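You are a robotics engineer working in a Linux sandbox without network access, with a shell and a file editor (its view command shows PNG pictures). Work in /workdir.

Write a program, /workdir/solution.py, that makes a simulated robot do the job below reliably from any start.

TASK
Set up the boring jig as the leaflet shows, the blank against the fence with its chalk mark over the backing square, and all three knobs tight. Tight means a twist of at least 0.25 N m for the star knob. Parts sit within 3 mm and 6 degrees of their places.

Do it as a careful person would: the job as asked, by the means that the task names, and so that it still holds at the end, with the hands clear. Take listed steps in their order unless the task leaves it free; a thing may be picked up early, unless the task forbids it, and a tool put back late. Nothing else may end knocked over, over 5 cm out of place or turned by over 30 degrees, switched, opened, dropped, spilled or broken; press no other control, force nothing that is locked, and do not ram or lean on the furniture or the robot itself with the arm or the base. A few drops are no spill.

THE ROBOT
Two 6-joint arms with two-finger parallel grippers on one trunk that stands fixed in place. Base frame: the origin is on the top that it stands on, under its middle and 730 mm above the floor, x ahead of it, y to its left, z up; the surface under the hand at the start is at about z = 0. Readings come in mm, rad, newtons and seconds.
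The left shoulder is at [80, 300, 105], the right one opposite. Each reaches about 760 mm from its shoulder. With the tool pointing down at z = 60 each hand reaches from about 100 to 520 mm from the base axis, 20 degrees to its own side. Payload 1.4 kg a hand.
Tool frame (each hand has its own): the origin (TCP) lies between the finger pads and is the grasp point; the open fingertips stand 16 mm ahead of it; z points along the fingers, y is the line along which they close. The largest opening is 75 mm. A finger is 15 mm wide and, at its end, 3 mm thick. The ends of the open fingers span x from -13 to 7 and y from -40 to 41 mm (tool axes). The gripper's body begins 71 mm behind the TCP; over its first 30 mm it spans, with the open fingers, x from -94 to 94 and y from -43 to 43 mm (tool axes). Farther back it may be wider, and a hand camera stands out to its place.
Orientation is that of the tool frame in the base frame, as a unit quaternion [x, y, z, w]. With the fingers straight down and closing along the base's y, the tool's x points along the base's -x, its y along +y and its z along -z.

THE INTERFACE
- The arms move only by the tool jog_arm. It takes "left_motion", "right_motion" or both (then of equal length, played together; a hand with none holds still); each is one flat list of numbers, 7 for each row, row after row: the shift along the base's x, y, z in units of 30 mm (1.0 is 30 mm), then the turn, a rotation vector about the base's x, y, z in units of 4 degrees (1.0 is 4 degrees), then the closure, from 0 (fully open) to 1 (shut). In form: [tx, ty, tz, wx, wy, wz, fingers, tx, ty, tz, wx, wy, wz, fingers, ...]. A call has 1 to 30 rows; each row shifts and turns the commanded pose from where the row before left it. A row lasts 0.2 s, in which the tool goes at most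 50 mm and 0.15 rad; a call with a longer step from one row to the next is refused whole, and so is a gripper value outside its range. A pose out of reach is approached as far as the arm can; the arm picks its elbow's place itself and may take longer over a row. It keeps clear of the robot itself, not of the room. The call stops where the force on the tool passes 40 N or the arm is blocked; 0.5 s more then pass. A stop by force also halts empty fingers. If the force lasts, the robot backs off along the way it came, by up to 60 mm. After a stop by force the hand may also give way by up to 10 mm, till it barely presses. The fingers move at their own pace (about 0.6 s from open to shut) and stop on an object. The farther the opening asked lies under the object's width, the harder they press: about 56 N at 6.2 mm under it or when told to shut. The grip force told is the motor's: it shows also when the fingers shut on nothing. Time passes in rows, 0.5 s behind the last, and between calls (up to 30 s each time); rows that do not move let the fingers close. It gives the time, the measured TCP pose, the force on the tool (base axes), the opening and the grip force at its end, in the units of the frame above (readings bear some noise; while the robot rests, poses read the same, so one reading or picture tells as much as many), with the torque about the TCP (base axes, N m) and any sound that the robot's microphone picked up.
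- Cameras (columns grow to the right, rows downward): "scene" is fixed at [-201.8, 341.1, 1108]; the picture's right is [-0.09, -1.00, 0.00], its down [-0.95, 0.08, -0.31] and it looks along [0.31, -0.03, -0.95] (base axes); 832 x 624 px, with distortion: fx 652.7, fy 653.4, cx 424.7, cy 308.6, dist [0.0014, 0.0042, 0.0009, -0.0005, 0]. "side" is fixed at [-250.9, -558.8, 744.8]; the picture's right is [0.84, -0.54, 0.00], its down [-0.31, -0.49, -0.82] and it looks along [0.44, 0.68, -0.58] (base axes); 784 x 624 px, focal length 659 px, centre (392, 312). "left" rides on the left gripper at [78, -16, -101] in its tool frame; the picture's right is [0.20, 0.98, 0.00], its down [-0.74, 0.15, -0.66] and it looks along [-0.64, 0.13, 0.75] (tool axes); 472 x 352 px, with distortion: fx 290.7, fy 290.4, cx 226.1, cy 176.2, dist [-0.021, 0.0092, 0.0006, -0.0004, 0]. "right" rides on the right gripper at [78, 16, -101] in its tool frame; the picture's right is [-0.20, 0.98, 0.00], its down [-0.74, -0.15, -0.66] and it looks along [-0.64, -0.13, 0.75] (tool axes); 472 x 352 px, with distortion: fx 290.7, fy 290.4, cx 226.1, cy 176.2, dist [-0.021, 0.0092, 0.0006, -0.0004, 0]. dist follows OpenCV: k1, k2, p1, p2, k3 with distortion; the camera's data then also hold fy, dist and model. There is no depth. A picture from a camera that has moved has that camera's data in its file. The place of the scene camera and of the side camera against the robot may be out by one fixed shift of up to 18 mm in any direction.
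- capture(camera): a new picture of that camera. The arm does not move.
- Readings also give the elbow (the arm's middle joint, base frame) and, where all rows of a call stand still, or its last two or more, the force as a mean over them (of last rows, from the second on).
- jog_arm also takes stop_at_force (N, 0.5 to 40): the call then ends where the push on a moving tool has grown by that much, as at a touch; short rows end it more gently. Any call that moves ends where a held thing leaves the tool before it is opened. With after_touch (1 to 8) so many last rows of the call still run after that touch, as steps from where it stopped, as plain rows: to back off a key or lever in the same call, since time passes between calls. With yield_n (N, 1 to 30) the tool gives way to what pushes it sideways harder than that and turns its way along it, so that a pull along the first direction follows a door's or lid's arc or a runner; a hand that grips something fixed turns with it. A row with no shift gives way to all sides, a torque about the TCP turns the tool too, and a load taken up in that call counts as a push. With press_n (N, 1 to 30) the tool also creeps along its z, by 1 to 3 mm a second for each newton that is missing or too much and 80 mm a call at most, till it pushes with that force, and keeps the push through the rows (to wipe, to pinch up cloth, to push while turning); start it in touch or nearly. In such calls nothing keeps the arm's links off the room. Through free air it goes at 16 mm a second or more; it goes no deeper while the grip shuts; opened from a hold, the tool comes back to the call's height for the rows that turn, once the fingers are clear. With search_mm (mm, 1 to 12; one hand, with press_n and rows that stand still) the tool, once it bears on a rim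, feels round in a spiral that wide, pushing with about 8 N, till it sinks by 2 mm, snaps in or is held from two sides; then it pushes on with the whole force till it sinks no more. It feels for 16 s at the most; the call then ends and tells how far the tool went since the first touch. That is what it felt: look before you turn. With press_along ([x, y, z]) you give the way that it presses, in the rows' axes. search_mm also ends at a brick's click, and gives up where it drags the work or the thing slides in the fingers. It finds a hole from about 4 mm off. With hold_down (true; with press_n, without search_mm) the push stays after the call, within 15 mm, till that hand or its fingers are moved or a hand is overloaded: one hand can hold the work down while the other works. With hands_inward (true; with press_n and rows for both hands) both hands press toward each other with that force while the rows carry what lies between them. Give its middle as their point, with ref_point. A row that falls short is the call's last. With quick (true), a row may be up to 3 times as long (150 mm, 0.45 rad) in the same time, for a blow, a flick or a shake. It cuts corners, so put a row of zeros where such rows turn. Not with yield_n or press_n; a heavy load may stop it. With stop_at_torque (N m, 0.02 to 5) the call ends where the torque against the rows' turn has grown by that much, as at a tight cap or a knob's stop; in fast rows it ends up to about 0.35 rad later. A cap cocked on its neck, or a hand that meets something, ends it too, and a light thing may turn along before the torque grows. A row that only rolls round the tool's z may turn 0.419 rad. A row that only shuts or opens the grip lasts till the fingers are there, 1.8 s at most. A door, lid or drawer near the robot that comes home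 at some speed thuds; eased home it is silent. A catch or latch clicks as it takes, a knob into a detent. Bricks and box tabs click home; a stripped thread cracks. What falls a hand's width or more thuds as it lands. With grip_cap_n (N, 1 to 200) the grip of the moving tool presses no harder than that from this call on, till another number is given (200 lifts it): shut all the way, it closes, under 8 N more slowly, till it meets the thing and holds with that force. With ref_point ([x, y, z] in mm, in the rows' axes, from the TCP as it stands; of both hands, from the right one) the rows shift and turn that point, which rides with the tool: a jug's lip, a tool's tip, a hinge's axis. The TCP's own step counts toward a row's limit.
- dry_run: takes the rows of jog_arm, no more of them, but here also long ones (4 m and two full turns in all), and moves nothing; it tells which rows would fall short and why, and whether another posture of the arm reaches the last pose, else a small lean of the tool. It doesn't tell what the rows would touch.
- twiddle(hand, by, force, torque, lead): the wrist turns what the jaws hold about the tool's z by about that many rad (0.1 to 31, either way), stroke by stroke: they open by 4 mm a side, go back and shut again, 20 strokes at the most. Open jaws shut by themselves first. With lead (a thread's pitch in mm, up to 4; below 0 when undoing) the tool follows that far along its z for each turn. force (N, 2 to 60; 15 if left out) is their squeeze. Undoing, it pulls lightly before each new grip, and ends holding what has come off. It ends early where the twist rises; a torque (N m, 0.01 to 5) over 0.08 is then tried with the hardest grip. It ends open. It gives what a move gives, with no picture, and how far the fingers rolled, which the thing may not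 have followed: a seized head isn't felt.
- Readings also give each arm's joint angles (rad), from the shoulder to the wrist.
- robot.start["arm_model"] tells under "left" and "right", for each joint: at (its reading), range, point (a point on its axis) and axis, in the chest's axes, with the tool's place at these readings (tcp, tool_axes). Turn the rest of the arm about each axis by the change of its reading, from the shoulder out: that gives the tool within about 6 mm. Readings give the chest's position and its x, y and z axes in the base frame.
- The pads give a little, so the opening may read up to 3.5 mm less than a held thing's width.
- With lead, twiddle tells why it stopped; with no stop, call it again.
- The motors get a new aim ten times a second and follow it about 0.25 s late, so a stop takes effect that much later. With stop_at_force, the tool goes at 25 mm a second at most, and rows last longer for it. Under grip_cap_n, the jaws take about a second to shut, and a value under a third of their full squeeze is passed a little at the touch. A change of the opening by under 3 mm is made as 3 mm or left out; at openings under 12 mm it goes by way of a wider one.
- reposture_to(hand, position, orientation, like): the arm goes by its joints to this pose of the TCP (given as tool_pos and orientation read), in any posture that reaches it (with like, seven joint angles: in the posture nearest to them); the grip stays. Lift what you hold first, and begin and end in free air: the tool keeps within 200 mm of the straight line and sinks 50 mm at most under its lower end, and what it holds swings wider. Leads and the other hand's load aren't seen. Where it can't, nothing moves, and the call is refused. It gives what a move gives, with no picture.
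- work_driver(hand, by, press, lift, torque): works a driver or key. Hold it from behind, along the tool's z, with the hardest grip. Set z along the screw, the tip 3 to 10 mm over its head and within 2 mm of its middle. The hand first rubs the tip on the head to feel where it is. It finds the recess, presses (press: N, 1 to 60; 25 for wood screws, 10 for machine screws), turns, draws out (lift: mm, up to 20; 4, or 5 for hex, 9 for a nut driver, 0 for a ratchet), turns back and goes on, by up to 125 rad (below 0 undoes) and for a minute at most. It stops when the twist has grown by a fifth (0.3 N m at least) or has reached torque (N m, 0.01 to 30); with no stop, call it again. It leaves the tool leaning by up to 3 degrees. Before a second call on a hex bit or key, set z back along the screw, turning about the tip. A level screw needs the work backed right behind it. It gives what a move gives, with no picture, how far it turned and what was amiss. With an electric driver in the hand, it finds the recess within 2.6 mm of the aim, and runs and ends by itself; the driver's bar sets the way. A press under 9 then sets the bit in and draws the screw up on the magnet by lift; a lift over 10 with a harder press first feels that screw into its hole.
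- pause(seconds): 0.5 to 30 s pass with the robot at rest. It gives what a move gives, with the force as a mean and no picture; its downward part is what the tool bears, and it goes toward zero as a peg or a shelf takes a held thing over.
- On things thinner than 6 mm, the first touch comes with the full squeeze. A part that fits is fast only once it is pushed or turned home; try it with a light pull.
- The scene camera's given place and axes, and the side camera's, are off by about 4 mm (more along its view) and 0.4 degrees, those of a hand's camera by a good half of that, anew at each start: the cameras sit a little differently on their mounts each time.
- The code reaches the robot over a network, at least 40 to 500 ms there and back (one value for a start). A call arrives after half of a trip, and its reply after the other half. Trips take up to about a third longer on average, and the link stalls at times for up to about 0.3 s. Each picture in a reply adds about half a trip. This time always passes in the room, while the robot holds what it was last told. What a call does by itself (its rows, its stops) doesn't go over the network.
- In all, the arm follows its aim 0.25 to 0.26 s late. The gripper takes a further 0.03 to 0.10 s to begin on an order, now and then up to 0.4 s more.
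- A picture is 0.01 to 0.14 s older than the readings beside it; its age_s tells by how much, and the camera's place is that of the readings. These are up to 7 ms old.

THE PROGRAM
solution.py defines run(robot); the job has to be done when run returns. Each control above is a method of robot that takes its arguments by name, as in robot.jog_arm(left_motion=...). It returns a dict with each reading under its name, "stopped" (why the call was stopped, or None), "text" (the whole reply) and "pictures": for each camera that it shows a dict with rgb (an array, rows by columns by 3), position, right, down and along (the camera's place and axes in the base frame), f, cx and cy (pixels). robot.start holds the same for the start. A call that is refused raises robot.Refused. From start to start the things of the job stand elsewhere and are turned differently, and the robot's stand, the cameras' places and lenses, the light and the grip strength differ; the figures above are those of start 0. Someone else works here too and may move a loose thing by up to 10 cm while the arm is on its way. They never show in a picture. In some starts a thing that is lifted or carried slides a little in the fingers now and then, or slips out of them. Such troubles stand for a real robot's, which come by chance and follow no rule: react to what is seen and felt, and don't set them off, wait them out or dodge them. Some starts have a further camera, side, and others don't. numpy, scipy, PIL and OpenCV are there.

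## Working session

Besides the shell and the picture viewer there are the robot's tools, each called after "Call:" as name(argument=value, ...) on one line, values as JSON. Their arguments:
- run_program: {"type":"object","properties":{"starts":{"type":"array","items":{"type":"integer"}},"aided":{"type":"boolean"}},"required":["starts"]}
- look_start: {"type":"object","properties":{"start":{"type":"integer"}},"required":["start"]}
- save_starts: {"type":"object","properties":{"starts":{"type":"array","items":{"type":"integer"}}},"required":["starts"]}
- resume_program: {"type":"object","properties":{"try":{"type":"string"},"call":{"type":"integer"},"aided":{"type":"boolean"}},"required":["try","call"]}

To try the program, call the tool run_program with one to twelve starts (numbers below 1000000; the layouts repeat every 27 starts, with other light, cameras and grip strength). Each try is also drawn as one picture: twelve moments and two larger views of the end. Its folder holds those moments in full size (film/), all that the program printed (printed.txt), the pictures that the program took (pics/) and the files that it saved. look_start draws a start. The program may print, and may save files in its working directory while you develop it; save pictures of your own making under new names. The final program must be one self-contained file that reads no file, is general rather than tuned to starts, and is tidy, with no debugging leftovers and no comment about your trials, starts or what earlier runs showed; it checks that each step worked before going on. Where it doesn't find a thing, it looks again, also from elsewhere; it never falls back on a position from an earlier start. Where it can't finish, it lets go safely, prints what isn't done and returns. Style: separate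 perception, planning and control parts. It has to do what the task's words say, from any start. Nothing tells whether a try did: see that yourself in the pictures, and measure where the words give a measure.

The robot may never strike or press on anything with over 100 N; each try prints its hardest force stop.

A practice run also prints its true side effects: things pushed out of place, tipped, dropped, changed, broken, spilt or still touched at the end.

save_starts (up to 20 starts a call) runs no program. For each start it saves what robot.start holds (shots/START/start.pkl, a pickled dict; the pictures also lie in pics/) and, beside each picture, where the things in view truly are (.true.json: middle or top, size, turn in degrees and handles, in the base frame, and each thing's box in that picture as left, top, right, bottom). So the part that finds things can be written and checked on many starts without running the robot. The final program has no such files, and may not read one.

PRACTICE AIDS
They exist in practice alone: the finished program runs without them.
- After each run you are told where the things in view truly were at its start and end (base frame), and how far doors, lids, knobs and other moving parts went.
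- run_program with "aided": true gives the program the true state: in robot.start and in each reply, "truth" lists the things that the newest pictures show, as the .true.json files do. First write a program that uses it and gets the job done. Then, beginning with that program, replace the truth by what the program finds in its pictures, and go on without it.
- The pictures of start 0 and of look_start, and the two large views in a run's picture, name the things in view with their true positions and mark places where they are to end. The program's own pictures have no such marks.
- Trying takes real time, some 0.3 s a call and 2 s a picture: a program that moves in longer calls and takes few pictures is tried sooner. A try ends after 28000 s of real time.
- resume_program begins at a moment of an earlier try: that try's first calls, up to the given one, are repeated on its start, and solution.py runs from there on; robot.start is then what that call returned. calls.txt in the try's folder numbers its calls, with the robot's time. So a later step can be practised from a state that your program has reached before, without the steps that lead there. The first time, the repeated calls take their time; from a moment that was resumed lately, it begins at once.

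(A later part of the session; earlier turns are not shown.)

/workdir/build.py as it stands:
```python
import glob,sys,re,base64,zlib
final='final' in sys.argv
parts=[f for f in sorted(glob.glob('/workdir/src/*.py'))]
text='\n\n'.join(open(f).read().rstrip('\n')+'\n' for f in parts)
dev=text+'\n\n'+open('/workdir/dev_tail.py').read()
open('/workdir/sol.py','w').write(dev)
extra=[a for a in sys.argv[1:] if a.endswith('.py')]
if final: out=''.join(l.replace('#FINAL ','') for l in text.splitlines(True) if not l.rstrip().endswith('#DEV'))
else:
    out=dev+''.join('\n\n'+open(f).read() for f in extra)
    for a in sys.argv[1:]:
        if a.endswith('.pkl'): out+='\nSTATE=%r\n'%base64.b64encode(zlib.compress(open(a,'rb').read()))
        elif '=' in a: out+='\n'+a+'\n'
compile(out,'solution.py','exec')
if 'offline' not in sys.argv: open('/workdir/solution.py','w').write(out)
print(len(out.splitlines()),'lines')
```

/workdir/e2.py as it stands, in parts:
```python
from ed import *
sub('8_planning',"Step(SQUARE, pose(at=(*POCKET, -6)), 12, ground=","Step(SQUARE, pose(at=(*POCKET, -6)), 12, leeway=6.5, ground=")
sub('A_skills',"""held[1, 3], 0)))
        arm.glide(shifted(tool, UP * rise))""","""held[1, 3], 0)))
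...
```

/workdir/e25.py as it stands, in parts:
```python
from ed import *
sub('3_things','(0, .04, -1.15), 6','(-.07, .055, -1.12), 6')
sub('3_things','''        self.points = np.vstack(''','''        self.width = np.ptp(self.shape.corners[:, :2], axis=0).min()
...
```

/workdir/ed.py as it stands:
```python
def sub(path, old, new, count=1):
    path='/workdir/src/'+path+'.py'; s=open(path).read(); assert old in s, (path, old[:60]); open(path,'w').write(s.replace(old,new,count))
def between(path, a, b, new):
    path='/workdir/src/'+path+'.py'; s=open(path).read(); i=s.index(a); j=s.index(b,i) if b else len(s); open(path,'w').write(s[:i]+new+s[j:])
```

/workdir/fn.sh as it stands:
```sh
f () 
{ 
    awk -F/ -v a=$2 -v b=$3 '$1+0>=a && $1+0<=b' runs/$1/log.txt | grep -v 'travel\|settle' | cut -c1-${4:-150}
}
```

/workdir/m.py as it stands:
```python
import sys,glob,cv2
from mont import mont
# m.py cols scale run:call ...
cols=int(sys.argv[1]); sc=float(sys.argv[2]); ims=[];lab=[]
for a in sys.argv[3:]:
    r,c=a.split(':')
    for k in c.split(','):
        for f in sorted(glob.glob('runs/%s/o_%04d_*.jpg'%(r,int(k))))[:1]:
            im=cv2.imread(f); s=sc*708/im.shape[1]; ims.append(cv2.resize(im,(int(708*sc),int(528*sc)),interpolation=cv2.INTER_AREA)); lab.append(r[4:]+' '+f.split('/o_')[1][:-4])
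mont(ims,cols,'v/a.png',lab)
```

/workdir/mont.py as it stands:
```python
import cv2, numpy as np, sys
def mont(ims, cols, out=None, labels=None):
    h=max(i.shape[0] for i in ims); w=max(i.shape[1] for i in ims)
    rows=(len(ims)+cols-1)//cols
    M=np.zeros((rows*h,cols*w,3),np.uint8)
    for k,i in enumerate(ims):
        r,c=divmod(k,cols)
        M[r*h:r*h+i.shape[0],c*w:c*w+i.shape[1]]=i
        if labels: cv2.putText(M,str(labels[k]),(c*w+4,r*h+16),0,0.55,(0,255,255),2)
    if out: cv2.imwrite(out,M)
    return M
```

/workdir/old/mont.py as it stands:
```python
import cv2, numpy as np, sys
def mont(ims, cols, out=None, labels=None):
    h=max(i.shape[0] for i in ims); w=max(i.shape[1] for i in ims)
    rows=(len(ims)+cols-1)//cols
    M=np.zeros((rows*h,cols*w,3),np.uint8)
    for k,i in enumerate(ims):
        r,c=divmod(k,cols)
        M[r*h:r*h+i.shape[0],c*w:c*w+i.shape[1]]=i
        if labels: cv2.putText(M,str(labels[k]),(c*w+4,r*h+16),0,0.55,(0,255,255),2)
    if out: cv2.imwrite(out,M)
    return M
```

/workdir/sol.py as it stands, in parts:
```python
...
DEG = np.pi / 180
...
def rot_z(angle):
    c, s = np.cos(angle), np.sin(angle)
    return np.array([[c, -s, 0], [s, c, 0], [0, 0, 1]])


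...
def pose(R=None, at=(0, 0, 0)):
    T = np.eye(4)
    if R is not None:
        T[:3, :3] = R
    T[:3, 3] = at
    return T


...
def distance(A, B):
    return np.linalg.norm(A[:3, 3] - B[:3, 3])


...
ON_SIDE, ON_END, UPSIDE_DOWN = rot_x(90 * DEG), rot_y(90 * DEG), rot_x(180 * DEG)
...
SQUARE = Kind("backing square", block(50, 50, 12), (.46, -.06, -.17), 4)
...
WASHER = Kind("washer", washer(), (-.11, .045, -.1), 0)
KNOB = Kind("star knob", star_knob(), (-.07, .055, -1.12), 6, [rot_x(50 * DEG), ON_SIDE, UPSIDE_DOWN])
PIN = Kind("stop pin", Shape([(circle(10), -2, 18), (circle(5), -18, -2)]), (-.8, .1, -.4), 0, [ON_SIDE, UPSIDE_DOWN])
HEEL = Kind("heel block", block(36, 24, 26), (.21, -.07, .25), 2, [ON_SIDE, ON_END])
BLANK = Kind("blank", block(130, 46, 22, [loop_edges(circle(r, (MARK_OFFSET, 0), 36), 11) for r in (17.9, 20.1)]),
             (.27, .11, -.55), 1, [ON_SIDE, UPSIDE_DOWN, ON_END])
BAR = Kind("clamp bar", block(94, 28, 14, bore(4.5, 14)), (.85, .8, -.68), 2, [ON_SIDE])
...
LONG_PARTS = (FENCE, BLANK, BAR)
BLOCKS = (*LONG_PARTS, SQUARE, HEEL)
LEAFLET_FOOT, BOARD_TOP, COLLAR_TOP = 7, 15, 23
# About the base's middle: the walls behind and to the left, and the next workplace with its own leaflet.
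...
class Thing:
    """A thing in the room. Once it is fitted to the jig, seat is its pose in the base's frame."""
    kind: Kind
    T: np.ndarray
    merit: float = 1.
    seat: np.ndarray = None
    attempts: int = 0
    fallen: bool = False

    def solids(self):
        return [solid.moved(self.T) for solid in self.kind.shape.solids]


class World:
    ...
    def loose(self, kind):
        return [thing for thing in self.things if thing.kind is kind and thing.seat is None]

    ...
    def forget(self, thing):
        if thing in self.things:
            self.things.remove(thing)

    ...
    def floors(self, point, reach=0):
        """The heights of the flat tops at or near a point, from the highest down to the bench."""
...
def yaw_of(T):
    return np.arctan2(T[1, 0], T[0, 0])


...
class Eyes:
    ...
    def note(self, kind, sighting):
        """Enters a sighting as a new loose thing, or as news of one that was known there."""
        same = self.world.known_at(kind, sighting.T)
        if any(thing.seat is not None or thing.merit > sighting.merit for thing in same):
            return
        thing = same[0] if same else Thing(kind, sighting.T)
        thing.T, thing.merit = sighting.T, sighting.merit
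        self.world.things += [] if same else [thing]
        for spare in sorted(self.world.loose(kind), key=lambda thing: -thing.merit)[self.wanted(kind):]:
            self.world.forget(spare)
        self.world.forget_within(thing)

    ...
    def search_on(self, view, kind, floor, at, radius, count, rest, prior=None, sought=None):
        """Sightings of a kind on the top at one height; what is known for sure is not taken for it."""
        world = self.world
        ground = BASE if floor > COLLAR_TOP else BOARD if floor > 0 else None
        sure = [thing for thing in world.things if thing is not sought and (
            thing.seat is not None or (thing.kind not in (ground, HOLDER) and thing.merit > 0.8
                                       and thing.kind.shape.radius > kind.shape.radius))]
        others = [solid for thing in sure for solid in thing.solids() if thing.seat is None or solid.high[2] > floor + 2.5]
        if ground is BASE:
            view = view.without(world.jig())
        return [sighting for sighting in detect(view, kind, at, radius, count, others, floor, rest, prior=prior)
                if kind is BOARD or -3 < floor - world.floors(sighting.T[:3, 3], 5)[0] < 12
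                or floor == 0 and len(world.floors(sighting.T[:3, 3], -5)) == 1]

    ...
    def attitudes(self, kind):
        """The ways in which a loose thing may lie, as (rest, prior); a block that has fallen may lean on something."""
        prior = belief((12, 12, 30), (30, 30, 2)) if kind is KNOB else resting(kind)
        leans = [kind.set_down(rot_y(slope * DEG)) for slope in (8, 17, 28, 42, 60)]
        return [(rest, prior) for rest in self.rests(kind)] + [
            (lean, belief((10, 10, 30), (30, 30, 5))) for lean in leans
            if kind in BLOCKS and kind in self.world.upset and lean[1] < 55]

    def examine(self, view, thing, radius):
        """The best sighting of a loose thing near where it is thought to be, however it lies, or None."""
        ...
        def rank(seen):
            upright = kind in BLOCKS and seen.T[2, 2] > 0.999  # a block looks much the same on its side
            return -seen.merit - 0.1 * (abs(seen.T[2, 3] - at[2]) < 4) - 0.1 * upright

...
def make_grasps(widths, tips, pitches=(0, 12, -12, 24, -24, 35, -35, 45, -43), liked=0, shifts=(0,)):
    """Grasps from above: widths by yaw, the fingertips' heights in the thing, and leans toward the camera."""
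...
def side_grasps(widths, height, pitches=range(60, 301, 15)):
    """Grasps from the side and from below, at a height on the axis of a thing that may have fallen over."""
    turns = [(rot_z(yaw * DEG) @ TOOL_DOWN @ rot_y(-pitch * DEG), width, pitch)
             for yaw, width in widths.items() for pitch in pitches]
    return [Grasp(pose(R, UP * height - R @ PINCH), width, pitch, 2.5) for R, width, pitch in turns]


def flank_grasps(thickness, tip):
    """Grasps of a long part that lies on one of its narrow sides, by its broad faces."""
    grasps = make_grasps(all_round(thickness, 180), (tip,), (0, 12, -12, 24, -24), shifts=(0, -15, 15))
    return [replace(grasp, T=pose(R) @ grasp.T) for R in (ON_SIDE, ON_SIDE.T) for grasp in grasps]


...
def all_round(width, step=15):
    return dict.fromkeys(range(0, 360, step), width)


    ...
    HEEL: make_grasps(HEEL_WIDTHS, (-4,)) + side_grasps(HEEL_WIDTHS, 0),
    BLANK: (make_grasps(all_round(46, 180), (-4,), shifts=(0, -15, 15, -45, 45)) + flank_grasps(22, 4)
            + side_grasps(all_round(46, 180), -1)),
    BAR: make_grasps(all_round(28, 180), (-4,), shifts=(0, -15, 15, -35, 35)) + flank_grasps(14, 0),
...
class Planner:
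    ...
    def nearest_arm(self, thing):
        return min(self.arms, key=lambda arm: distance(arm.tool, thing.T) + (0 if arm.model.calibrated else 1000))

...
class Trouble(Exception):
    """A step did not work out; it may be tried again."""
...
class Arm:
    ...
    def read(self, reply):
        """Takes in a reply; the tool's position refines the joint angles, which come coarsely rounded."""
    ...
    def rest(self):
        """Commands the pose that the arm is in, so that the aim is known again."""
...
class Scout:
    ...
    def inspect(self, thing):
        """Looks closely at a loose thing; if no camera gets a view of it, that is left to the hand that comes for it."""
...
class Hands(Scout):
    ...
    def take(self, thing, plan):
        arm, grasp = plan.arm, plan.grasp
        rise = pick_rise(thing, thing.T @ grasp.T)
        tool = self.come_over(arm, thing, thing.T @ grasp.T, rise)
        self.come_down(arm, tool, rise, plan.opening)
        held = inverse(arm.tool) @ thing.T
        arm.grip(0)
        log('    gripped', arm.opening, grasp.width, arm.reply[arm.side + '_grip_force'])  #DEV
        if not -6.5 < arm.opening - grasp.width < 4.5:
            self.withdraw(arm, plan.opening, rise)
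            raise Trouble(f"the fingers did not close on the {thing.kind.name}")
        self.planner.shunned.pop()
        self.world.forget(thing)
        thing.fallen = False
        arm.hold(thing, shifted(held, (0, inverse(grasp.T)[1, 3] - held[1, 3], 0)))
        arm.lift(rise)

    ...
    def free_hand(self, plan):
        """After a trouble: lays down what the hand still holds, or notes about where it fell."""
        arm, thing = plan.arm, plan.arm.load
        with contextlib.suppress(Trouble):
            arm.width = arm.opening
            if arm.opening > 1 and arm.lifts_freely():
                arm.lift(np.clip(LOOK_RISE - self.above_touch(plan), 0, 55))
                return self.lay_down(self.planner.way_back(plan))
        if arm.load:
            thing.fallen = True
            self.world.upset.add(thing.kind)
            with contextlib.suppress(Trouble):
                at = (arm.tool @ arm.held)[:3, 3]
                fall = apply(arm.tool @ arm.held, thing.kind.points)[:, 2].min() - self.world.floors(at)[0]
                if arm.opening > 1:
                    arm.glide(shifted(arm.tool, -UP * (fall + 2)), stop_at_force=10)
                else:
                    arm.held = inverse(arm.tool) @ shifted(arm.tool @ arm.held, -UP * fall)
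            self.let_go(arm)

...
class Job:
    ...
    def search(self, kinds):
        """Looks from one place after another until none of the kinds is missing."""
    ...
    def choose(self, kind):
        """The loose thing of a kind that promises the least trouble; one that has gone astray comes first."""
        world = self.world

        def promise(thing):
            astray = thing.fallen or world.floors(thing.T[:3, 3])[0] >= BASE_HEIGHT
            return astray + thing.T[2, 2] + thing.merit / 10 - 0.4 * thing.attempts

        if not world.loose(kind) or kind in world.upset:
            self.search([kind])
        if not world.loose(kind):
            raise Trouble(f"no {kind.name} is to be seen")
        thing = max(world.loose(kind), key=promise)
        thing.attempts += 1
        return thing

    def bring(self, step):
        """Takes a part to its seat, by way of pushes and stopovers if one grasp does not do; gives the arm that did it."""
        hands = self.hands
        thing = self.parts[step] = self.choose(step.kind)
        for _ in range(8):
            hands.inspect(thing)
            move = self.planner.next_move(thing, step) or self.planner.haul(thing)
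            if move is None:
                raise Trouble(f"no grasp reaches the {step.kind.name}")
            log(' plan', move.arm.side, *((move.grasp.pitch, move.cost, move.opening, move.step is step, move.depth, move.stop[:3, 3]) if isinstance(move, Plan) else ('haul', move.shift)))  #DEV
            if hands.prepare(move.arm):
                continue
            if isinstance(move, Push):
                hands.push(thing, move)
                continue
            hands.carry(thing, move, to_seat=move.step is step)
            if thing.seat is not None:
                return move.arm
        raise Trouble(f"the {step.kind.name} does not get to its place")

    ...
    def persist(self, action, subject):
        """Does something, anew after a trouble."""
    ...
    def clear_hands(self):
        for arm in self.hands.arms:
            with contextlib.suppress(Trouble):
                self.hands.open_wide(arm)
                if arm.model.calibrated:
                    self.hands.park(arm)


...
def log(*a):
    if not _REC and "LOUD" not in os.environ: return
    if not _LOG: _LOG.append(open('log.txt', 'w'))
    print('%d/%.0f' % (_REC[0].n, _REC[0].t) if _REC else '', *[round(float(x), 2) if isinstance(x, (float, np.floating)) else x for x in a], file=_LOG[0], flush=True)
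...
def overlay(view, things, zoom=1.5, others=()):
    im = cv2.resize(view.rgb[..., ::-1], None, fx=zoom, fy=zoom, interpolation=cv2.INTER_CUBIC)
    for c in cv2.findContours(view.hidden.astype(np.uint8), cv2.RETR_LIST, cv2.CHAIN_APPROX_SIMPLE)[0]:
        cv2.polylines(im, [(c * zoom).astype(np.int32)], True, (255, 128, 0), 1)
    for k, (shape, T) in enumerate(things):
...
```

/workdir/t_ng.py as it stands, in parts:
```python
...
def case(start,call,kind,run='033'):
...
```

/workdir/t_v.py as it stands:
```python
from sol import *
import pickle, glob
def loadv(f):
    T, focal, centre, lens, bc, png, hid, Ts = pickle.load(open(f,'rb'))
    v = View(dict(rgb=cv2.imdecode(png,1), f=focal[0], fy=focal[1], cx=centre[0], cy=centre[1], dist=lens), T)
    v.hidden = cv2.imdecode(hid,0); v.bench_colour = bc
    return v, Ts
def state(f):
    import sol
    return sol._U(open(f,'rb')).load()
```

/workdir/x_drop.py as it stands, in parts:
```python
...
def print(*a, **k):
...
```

View /workdir/v/a.png

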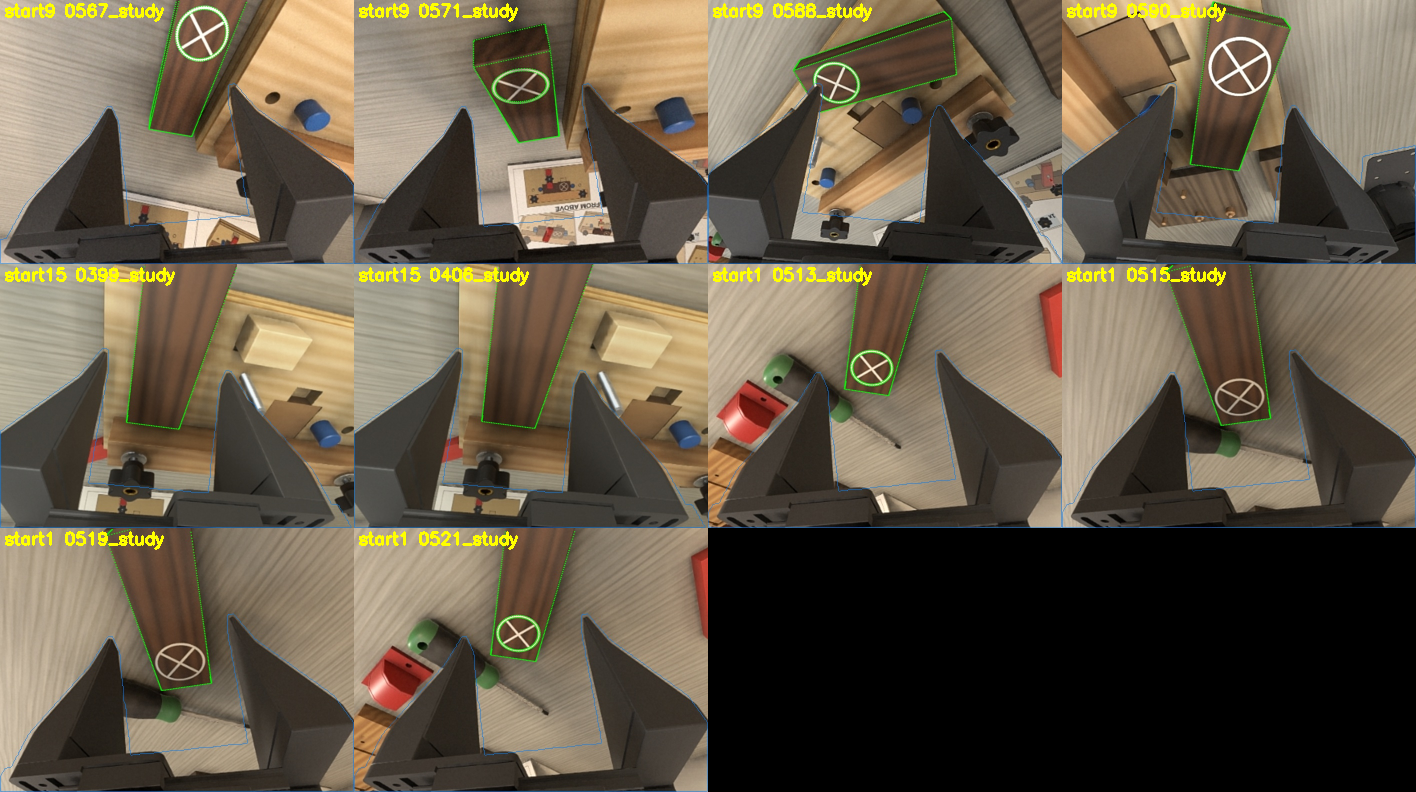

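```bash
cd /workdir && cat > t_dbg.py <<'E'
from t_ng import *
from mont import mont
ims=[]
for s,c0,c in [(9,588,590),(1,513,515),(9,598,600)]:
    h,th,v0,st=case(s,c0,BLANK,'035'); v,_=loadv(glob.glob('runs/035_start%d/v_%04d_*.pkl'%(s,c))[0])
    h.world.upset=set(); T0=th.T
    seen=h.eyes.examine(v,th,18); print(s,c,seen.support,seen.merit,np.degrees(yaw_of(seen.T)),np.degrees(yaw_of(T0)))
    ims.append(overlay(v,[(BLANK.shape,seen.T)]))
mont(ims,3,'v/a.png',['a','b','c'])
E
python3 t_dbg.py
```

```text
9 590 0.5042649753792877 0.8471056909069942 59.40036952487199 59.506128397243174
1 515 0.592633989513395 1.0159439820229628 127.03009983272158 127.02916176600945
9 600 0.4888740390615037 0.8215138917825356 59.32169616051871 59.343217849948545
```

View /workdir/v/a.png

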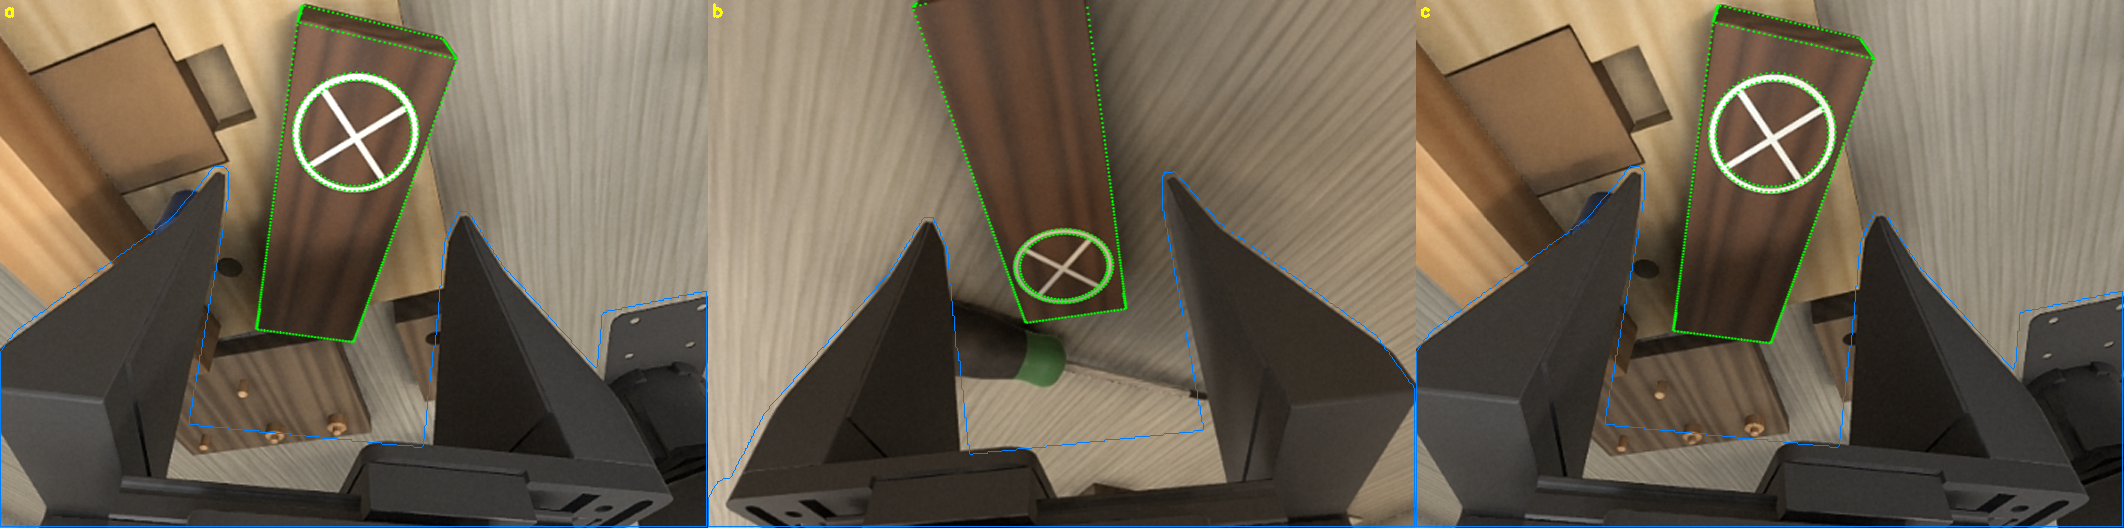

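```bash
cd /workdir && python3 - <<'E'
from ed import *
sub('3_things','(.27, .11, -.55), 1, [ON_SIDE, UPSIDE_DOWN, ON_END])','(.27, .11, -.55), 1, [ON_SIDE])')
sub('8_planning','''    BLANK: (make_grasps(all_round(46, 180), (-4,), shifts=(0, -15, 15, -45, 45)) + flank_grasps(22, 4)
            + side_grasps(all_round(46, 180), -1)),''','''    BLANK: make_grasps(all_round(46, 180), (-4,), shifts=(0, -15, 15, -45, 45)) + flank_grasps(22, 4),''')
E
. fn.sh; echo "--15 heel"; f 035_start15 304 323 150 | grep -v 'creep\|dry run\| rest ' | head -30; echo "--12 pin";  f 035_start12 280 300 150 | grep -v 'creep\|dry run' | head -24; echo "--22 pin"; f 035_start22 400 462 150 | grep -v 'creep\|dry run\|peck\|lower\|base \|gauge' | head -40
```

```text
--15 heel
304/714 DROP heel block 6 8 [189.   151.19  85.17]
306/716 FREE HAND 0.0 Trouble('the heel block has slipped')
310/721 TROUBLE the heel block has slipped 
312/724   examine heel block [0.52 0.53 0.38 0.46 0.52 0.33] [-0.87 -0.69 -0.46  0.02 -0.07 -0.12]
312/724  plan left 12 1.05 39 True 4.0 [ 35. -69.   9.]
314/732   examine heel block [0.58 0.53 0.42 0.23 0.46 0.2 ] [-9.04 -0.98 12.32 53.39  0.99 -1.29]
314/732 TROUBLE the heel block has moved 
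316/739   examine heel block [0.49 0.65 0.29 0.38 0.37 0.39] [  9.42   1.04 -12.59 -53.45  -1.39   2.01]
316/739  plan left 12 1.2 39 True 4.0 [ 35. -69.   9.]
317/747    adrift [ 0.16  2.71 -7.21] [-1.9 -0.2  5.4]
318/748    rested [ 0.12 -0.69 -0.02]
319/748   examine heel block [0.24 0.46 0.2  0.42 0.45 0.36] [-0.37 -1.41 -0.59  0.06 -0.07 -1.43]
319/748 TROUBLE the heel block has moved 
321/756   examine heel block [0.54 0.69 0.3  0.36 0.38 0.36] [ 0.2  12.38 -4.96 40.46  2.46  0.79]
321/756  plan left 12 0.85 39 True 4.0 [ 35. -69.   9.]
323/764   examine heel block [0.57 0.52 0.42 0.53 0.47 0.43] [-8.67  0.4  12.87 53.99  0.88 -1.73]
323/764 TROUBLE the heel block has moved 
--12 pin
280/640   base 0.79 0.84 387 [-0.03 -0.8  -0.07 -0.17  0.05 -0.02]
280/640   seen stop pin 0.59 100 [ 0.5   0.29 -0.39] free 0.74 [ 0.11  1.39 -2.44] [ 1.73 -0.46 -0.  ]
280/640 STEP right stop pin
282/645     rest [0. 0. 1.] [  0.89   0.52   0.8  479.47 286.54  17.67   0.     0.     1.  ]
282/645     rest [0. 1. 0.] [  0.43   0.25   0.65 485.78 300.82  10.07  -0.     1.     0.  ]
282/645     rest [ 0.  0. -1.] [  0.5    0.29   0.75 482.24 292.76  18.09  -0.     0.    -1.  ]
282/645   examine stop pin [0.89 0.52 0.8  0.87 0.51 0.8 ] [-1.34 -1.17 -0.32  0.01 -0.08  0.  ]
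282/645  plan left 0 0.75 35 True 16.0 [80.7 10.   2. ]
285/657     rest [0. 0. 1.] [  0.     0.12   0.   478.92 287.28  17.66   0.     0.     1.  ]
285/657   examine stop pin [0.   0.12 0.  ] [-0.55  0.74 -0.01 -0.01  0.   -0.  ]
285/657     rest [0. 0. 1.] [  0.     0.12   0.   403.14 310.45  18.04   0.    -0.     1.  ]
285/657     rest [0. 1. 0.] [  0.     0.23   0.01 369.74 291.5   10.04  -0.     1.     0.  ]
285/657     rest [ 0.  0. -1.] [  0.     0.1    0.   395.53 306.89  17.88  -0.    -0.    -1.  ]
285/657   examine stop pin [0.   0.12 0.   0.   0.1  0.  ] [-76.33  23.91   0.36  -0.01   0.09  -0.  ]
285/657 TROUBLE the stop pin is not under the hand 
287/661     rest [0. 0. 1.] [  0.     0.11   0.   478.77 285.94  17.69   0.     0.     1.  ]
287/661   examine stop pin [0.   0.11 0.  ] [-0.71 -0.6   0.01  0.01 -0.    0.  ]
287/661     rest [0. 0. 1.] [  0.     0.1    0.   395.72 313.54  18.01  -0.    -0.     1.  ]
287/661     rest [0. 1. 0.] [  0.01   0.28   0.02 366.53 239.29   9.97   0.     1.    -0.  ]
287/661   examine stop pin [0.   0.1  0.   0.   0.11 0.  ] [-83.75  27.     0.34  -0.01   0.11  -0.  ]
289/670     rest [0. 0. 1.] [  0.     0.09  -0.   479.73 286.18  17.69   0.     0.     1.  ]
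289/670   examine stop pin [ 0.    0.09 -0.  ] [ 0.25 -0.36  0.02  0.02 -0.01  0.  ]
289/670     rest [0. 0. 1.] [  0.32   0.23   0.53 490.97 349.32  17.88   0.    -0.     1.  ]
289/670     rest [0. 1. 0.] [  0.6    0.37   0.63 497.19 370.83   9.92  -0.     1.     0.  ]
--22 pin
400/931 STEP left stop pin
402/935   examine stop pin [0.72 0.5  0.56 0.71 0.49 0.56] [-0.81  0.4  -0.03 -0.   -0.02 -0.  ]
407/935  plan left -12 0.94 35 True 16.0 [-70.7  10.    2. ]
410/948   examine stop pin [0.91 0.53 0.77 0.91 0.53 0.78] [ 1.63  0.31 -0.3   0.02 -0.03  0.  ]
414/955     gripped 18.6 20 49.4
416/959 DROP stop pin 9 24 [182.24 255.07 115.36]
418/962 FREE HAND 0.0 Trouble('the stop pin has slipped')
422/966 TROUBLE the stop pin has slipped 
424/969     rest [0. 0. 1.] [  0.     0.08   0.   190.85 256.42  56.5    0.13  -0.01   0.99]
424/969   examine stop pin [0.   0.08 0.  ] [-0.09 -0.2   0.01 -0.87  1.28 -0.2 ]
424/969     rest [0. 0. 1.] [  0.     0.08   0.   190.85 256.42  56.5    0.13  -0.01   0.99]
424/969     rest [0. 1. 0.] [  0.     0.26   0.   222.52 323.57  10.05  -0.     1.     0.  ]
424/969   examine stop pin [0.   0.08 0.   0.   0.26 0.  ] [-0.09 -0.2   0.01 -0.87  1.28 -0.2 ]
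426/976     rest [0. 0. 1.] [  0.     0.13   0.   190.24 256.39  56.45   0.13  -0.01   0.99]
426/976   examine stop pin [0.   0.13 0.  ] [-0.71 -0.23 -0.03  1.2  -1.11  0.21]
426/976     rest [0. 0. 1.] [  0.32   0.34   0.49 114.85 266.07  17.98  -0.    -0.     1.  ]
426/976     rest [0. 1. 0.] [  0.     0.2    0.01 204.88 342.75   9.94   0.     1.    -0.  ]
426/976   examine stop pin [0.32 0.34 0.49 0.   0.13 0.  ] [-76.09   9.45 -38.51   5.53   4.73  -0.  ]
426/976 TROUBLE the stop pin is not where it was 
428/984   search ['stop pin']
429/984   search []
431/998     rest [0. 0. 1.] [  0.78   0.46   0.67 148.78 102.23  17.75   0.     0.     1.  ]
431/998     rest [0. 1. 0.] [  0.34   0.35   0.37 148.96  89.53   9.92   0.     1.    -0.  ]
431/998     rest [ 0.  0. -1.] [  0.42   0.26   0.62 152.91  97.25  18.11  -0.    -0.    -1.  ]
431/998   examine stop pin [0.78 0.46 0.67 0.77 0.45 0.67] [ 1.42 -0.35 -0.23 -0.03 -0.03 -0.  ]
431/998  plan left 0 0.6 35 True 16.0 [-70.7  10.    2. ]
433/1004     rest [0. 0. 1.] [  0.81   0.47   0.72 148.28 101.66  17.41   0.    -0.     1.  ]
433/1004     rest [0. 1. 0.] [  0.33   0.22   0.59 147.48  99.72  10.    -0.     1.    -0.  ]
433/1004     rest [ 0.  0. -1.] [  0.37   0.22   0.66 143.64  95.67  18.11   0.     0.    -1.  ]
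433/1004   examine stop pin [0.81 0.47 0.72 0.74 0.43 0.72] [-0.5  -0.57 -0.33 -0.06  0.02 -0.  ]
437/1012     gripped 18.6 20 50.0
440/1018   in hand 0.39 43 [-0.6  -0.2   0.34] [-0.02 -0.67 -0.  ]
440/1018   or slid 0.56 45 [-1.81  0.27  2.37] [ 0.36 -0.7   0.  ]
458/1050   seen stop pin 0.5 100 [ 0.59  0.43 -0.57] free 0.68 [ 1.2  -0.37 -2.45] [ 0.16 -1.92  0.  ]
458/1050 STEP right stop pin
460/1057     rest [0. 0. 1.] [  0.44   0.3    0.56 111.76 264.28  17.95   0.     0.     1.  ]
460/1057     rest [0. 1. 0.] [  0.24   0.23   0.41 107.98 278.73  10.13  -0.     1.     0.  ]
460/1057     rest [ 0.  0. -1.] [  0.53   0.36   0.57 111.6  270.64  17.8    0.    -0.    -1.  ]
460/1057   examine stop pin [0.53 0.36 0.57 0.44 0.3  0.56] [   4.14    6.13   -0.2  -176.81   33.49   -0.01]
460/1057 TROUBLE no grasp reaches the stop pin 
```

```bash
cd /workdir && python3 m.py 4 0.5 035_start15:312,314,316,321 035_start22:426,460,462 035_start15:286 035_start8:708,858,873,877
```

```text
(no output)
```

View /workdir/v/a.png

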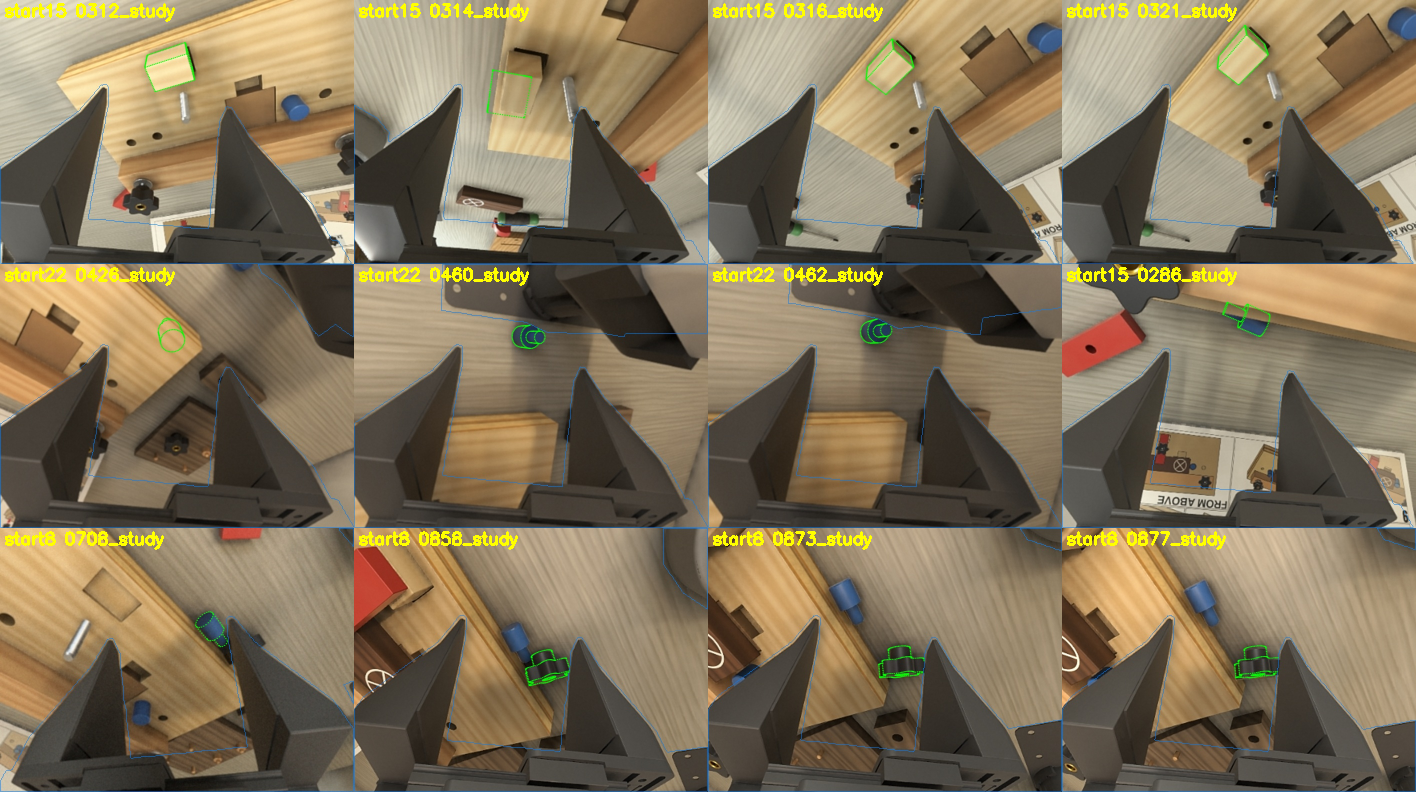

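```bash
cd /workdir && for f in runs/035_*/log.txt; do awk -v n=$(echo $f | cut -c10-16) '/DROP side/{p=1; printf "%s ", n; print; next} p&&/ STEP /{p=0} p&&(/ plan /||/TROUBLE/||/gripped/){print "      " $0}' $f | grep -v slipped | cut -c1-130 | head -24; done
```

```text
start1/ 80/209 DROP side fence 38 32 [280.51 -52.32  85.11]
      91/226  plan left 16 0.2 55 True 40.0 [ 0.  53.4 15. ]
      99/256     gripped 39.7 40 53.0
start1/ 572/1068 DROP side clamp bar 38 32 [227.4   34.15  80.99]
      584/1090  plan left 0 2.61 37 True 21.0 [ 35. -35.  29.]
      590/1105     gripped 27.6 28 53.0
start12 503/948 DROP side blank 0.0 22 [174.89 -63.96  43.81]
      514/968  plan left 0 1.87 61 True 20.5 [  4.5 -10.9  12.5]
      522/989     gripped 45.1 46 54.0
start3/ 539/2200 DROP side blank 0.0 22 [238.7   74.89  45.85]
      550/2217  plan left 0 3.14 61 True 20.5 [  4.5 -10.9  12.5]
      556/2230     gripped 45.2 46 55.5
start3/ 597/2314 DROP side clamp bar 38 22 [226.93 536.15  70.72]
      607/2329  plan left 0 4.73 37 True 21.0 [ 35. -35.  29.]
      614/2344     gripped 27.5 28 56.0
start8/ 100/248 DROP side fence 38 32 [279.38 -51.81  85.82]
      111/264  plan left 16 0.2 55 True 40.0 [ 0.  53.4 15. ]
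      119/291     gripped 39.8 40 55.2
start8/ 815/1980 DROP side clamp bar 38 32 [228.73  33.15  80.09]
      828/2005  plan left 0 2.79 37 True 21.0 [ 35. -35.  29.]
      835/2021     gripped 27.6 28 54.6
start9/ 167/338 DROP side fence 38 32 [276.74 -49.06  85.73]
      178/358  plan left 16 0.27 55 True 40.0 [ 0.  53.4 15. ]
      186/392     gripped 39.8 40 55.2
start9/ 559/1283 DROP side blank 0.0 22 [ 295.63 -252.36   43.38]
      569/1297  plan right 24 12.11 55 False 0.0 [-85. -48.  11.]
      576/1316     gripped 45.3 46 55.3
      588/1346  plan left 0 3.2 61 True 20.5 [  4.5 -10.9  12.5]
      590/1354 TROUBLE the blank has moved 
      594/1363  plan left 180 3.45 55 False 0.0 [-85. -48.  11.]
      596/1371 TROUBLE the blank has moved 
      598/1378  plan left 0 3.41 61 True 20.5 [  4.5 -10.9  12.5]
      600/1386 TROUBLE the blank has moved 
      602/1395  plan left 0 3.26 61 True 20.5 [  4.5 -10.9  12.5]
      604/1402 TROUBLE the blank has moved 
      607/1411  plan left 180 3.35 55 False 0.0 [-85. -48.  11.]
      609/1419 TROUBLE the blank has moved 
```

```bash
cd /workdir && python3 - <<'E'
from ed import *
sub('3_things','''BLOCKS = (*LONG_PARTS, SQUARE, HEEL)
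''','')
sub('7_eyes','''        """The ways in which a loose thing may lie, as (rest, prior); a block that has fallen may lean on something."""''',
'''        """The ways in which a loose thing may lie, as (rest, prior); a long part that fell may lean on something."""''')
sub('7_eyes','''            if kind in BLOCKS and kind in self.world.upset and lean[1] < 55]''','''            if kind in LONG_PARTS and kind in self.world.upset and lean[1] < 55]''')
sub('7_eyes','''upright = kind in BLOCKS and seen.T[2, 2] > 0.999''','''upright = kind in (*LONG_PARTS, HEEL) and seen.T[2, 2] > 0.999''')
sub('7_eyes','''else Thing(kind, sighting.T)
''','''else Thing(kind, sighting.T, astray=kind in self.world.upset)
''')
sub('3_things','fallen: bool','astray: bool')
sub('A_skills','thing.fallen = False','thing.astray = False')
sub('A_skills','thing.fallen = True','thing.astray = True')
between('B_job','''        world = self.world

        def promise''','''        thing.attempts += 1''','''        if not self.world.loose(kind) or kind in self.world.upset:
            self.search([kind])
        if not self.world.loose(kind):
            raise Trouble(f"no {kind.name} is to be seen")
        thing = max(self.world.loose(kind), key=lambda t: t.astray + t.T[2, 2] + t.merit / 10 - 0.4 * t.attempts)
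''')
sub('B_job','''            hands.inspect(thing)
''','''            hands.inspect(thing)
            seat = self.world.base.T @ step.seat
            if thing.astray and step.kind is WASHER and distance(thing.T, seat) < 3:  # it has fallen onto its stud
                thing.T, thing.seat, thing.astray = seat, step.seat, False
                return self.planner.nearest_arm(thing)
''')
E
cat > x33.py <<'E'
def experiment(job, d):
    h, w = job.hands, job.world
    w.upset = {KIND}; _REC[0].n = CALL
    for a in h.arms:
        if a.load: w.things.append(a.load); a.load = None
        a.read(h.robot.start); a.asked_opening = 75 if a.opening > 70 else a.opening; a.trim = np.zeros(6); a.rest()
    for t in w.things:
        if t.seat is None and t.kind in (KNOB, PIN, WASHER, HEEL) and FORGET_ON_BASE and w.floors(t.T[:3, 3])[0] > 30: w.forget(t)
    th = w.loose(KIND)[0]; th.T = pose(rot_z(AT[3] * DEG), AT[:3]); th.astray = True; th.attempts = 1
    step = job.steps[job.done]; log('STEP', step.name)
    job.persist(job.fit, step); print('done', step.name); job.clear_hands()
FORGET_ON_BASE = False
E
. fn.sh; grep -n "STEP\|DROP\|TROUBLE\|FREE" runs/033_start2/log.txt | head -8; ls runs/033_start2/state_00*; sed -n 84,92p runs/033_start2/calls.txt | cut -c1-100; echo; grep "STEP\|DROP\|TROUBLE\|FREE" runs/033_start9/log.txt | awk -F/ '$1>560 && $1<640'; ls runs/033_start9/state_05[6-9]*; grep "STEP\|DROP\|TROUBLE\|FREE" runs/033_start24/log.txt | awk -F/ '$1>640 && $1<680 || $1>790 && $1<840'; ls runs/033_start24/state_06[4-9]* runs/033_start24/state_08[0-3]*
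```

```text
32:23/65 STEP backing square
45:37/106 DROP backing square 7 31 [143.54 166.61  56.67]
46:39/109 FREE HAND 0.0 Trouble('the backing square has slipped')
47:43/114 TROUBLE the backing square has slipped
69:69/162 STEP fence
82:79/187 DROP fence 6 7 [328.3  348.93 101.61]
83:81/189 FREE HAND 39.8 Trouble('a move was refused (row 1 steps farther than a row can; nothing moved)')
86:88/198 TROUBLE a move was refused (row 1 steps farther than a row can; nothing moved)
runs/033_start2/state_0023.pkl
runs/033_start2/state_0054.pkl
runs/033_start2/state_0069.pkl
84 193.3 s jog_arm
85 194.2 s jog_arm
86 195.5 s jog_arm
87 197.1 s jog_arm
88 198.2 s jog_arm
89 201.1 s jog_arm
90 201.4 s capture
91 206.9 s jog_arm
92 207.1 s capture

583/1263 STEP clamp bar
594/1292 DROP clamp bar 13 17 [ 292.08 -165.57  132.13]
596/1295 FREE HAND 0.0 Trouble('the clamp bar has slipped')
600/1300 TROUBLE the clamp bar has slipped
604/1310 TROUBLE the clamp bar has moved
608/1324 TROUBLE the clamp bar is not where it was
617/1356 TROUBLE the clamp bar is not under the hand
621/1371 TROUBLE the clamp bar is not where it was
621/1371 STEP clamp star knob
633/1406 DROP star knob 8 13 [306.47  46.82 130.46]
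635/1409 FREE HAND 0.0 Trouble('the star knob has slipped')
639/1415 TROUBLE the star knob has slipped
runs/033_start9/state_0583.pkl
648/1331 STEP blank
660/1359 DROP blank 8 15 [350.23 225.05 104.26]
662/1362 FREE HAND 0.0 Trouble('the blank has slipped')
666/1367 TROUBLE the blank has slipped
670/1378 TROUBLE the blank is not under the hand
674/1396 TROUBLE the blank is not where it was
806/1912 TROUBLE no blank is to be seen
806/1912 STEP clamp bar
820/1941 DROP clamp bar 3 9 [260.19 167.06 103.83]
822/1944 FREE HAND 0.0 Trouble('the clamp bar has slipped')
826/1949 TROUBLE the clamp bar has slipped
830/1956 TROUBLE the clamp bar is not where it was
runs/033_start24/state_0648.pkl
runs/033_start24/state_0806.pkl
```

```bash
cd /workdir && python3 build.py x33.py runs/033_start2/state_0069.pkl KIND=FENCE CALL=88 "AT=(323,347,53,-90)"
```

```text
2964 lines
```

Call:
resume_program(try="033_start2", call=88)

```text
start 2: the program ran to its end; ended at 326 s after 49 calls; force stops 0; side effects: none; picture: runs/036_start2/film.png
truly, at the start (base frame, mm): backing square middle [101.0, 163.0, 6.0], turned -95.0 degrees; beech fence middle [441.0, 340.0, 15.0], turned -90.0 degrees; washer middle [372.0, 624.0, 25.0], turned -79.0 degrees; stop pin middle [195.0, 752.0, 18.0], turned 61.0 degrees; washer middle [323.0, 615.0, 25.0], turned -79.0 degrees; stop pin middle [175.0, 682.0, 18.0], turned 148.0 degrees; opener blank middle [159.0, -35.0, 11.0], turned -122.0 degrees; heel block middle [266.0, 137.0, 13.0], turned -104.0 degrees; clamp bar middle [356.0, 128.0, 7.0], turned 158.0 degrees; star knob middle [472.0, 642.0, 14.0], turned -102.0 degrees; star knob middle [443.0, 572.0, 27.0], turned -79.0 degrees; star knob middle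 [384.0, 561.0, 27.0], turned -79.0 degrees; stop holder middle [208.0, 585.0, 10.0], turned -90.0 degrees; cross screw middle [463.0, -298.0, 24.0], turned -90.0 degrees; cross screw middle [463.0, -342.0, 24.0], turned -90.0 degrees; screw block middle [463.0, -320.0, 11.0], turned -90.0 degrees
truly, at the end (base frame, mm): backing square middle [288.0, 380.0, 32.0], turned 0.0 degrees; beech fence middle [331.0, 350.0, 53.0], turned -90.0 degrees; washer middle [372.0, 624.0, 25.0], turned -79.0 degrees; stop pin middle [195.0, 752.0, 18.0], turned 61.0 degrees; washer middle [323.0, 615.0, 25.0], turned -79.0 degrees; stop pin middle [175.0, 682.0, 18.0], turned 148.0 degrees; opener blank middle [159.0, -35.0, 11.0], turned -122.0 degrees; heel block middle [266.0, 137.0, 13.0], turned -104.0 degrees; clamp bar middle [356.0, 128.0, 7.0], turned 158.0 degrees; star knob middle [472.0, 642.0, 14.0], turned -102.0 degrees; star knob middle [443.0, 572.0, 27.0], turned -79.0 degrees; star knob middle [384.0, 561.0, 27.0], turned -79.0 degrees; cross screw middle [463.0, -298.0, 24.0], turned -90.0 degrees; cross screw middle [463.0, -342.0, 24.0], turned -90.0 degrees; screw block middle [463.0, -320.0, 11.0], turned -90.0 degrees; thumb nut middle [463.0, -453.0, 23.0], turned -90.0 degrees
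Trying again: the fence has moved.
done fence
```

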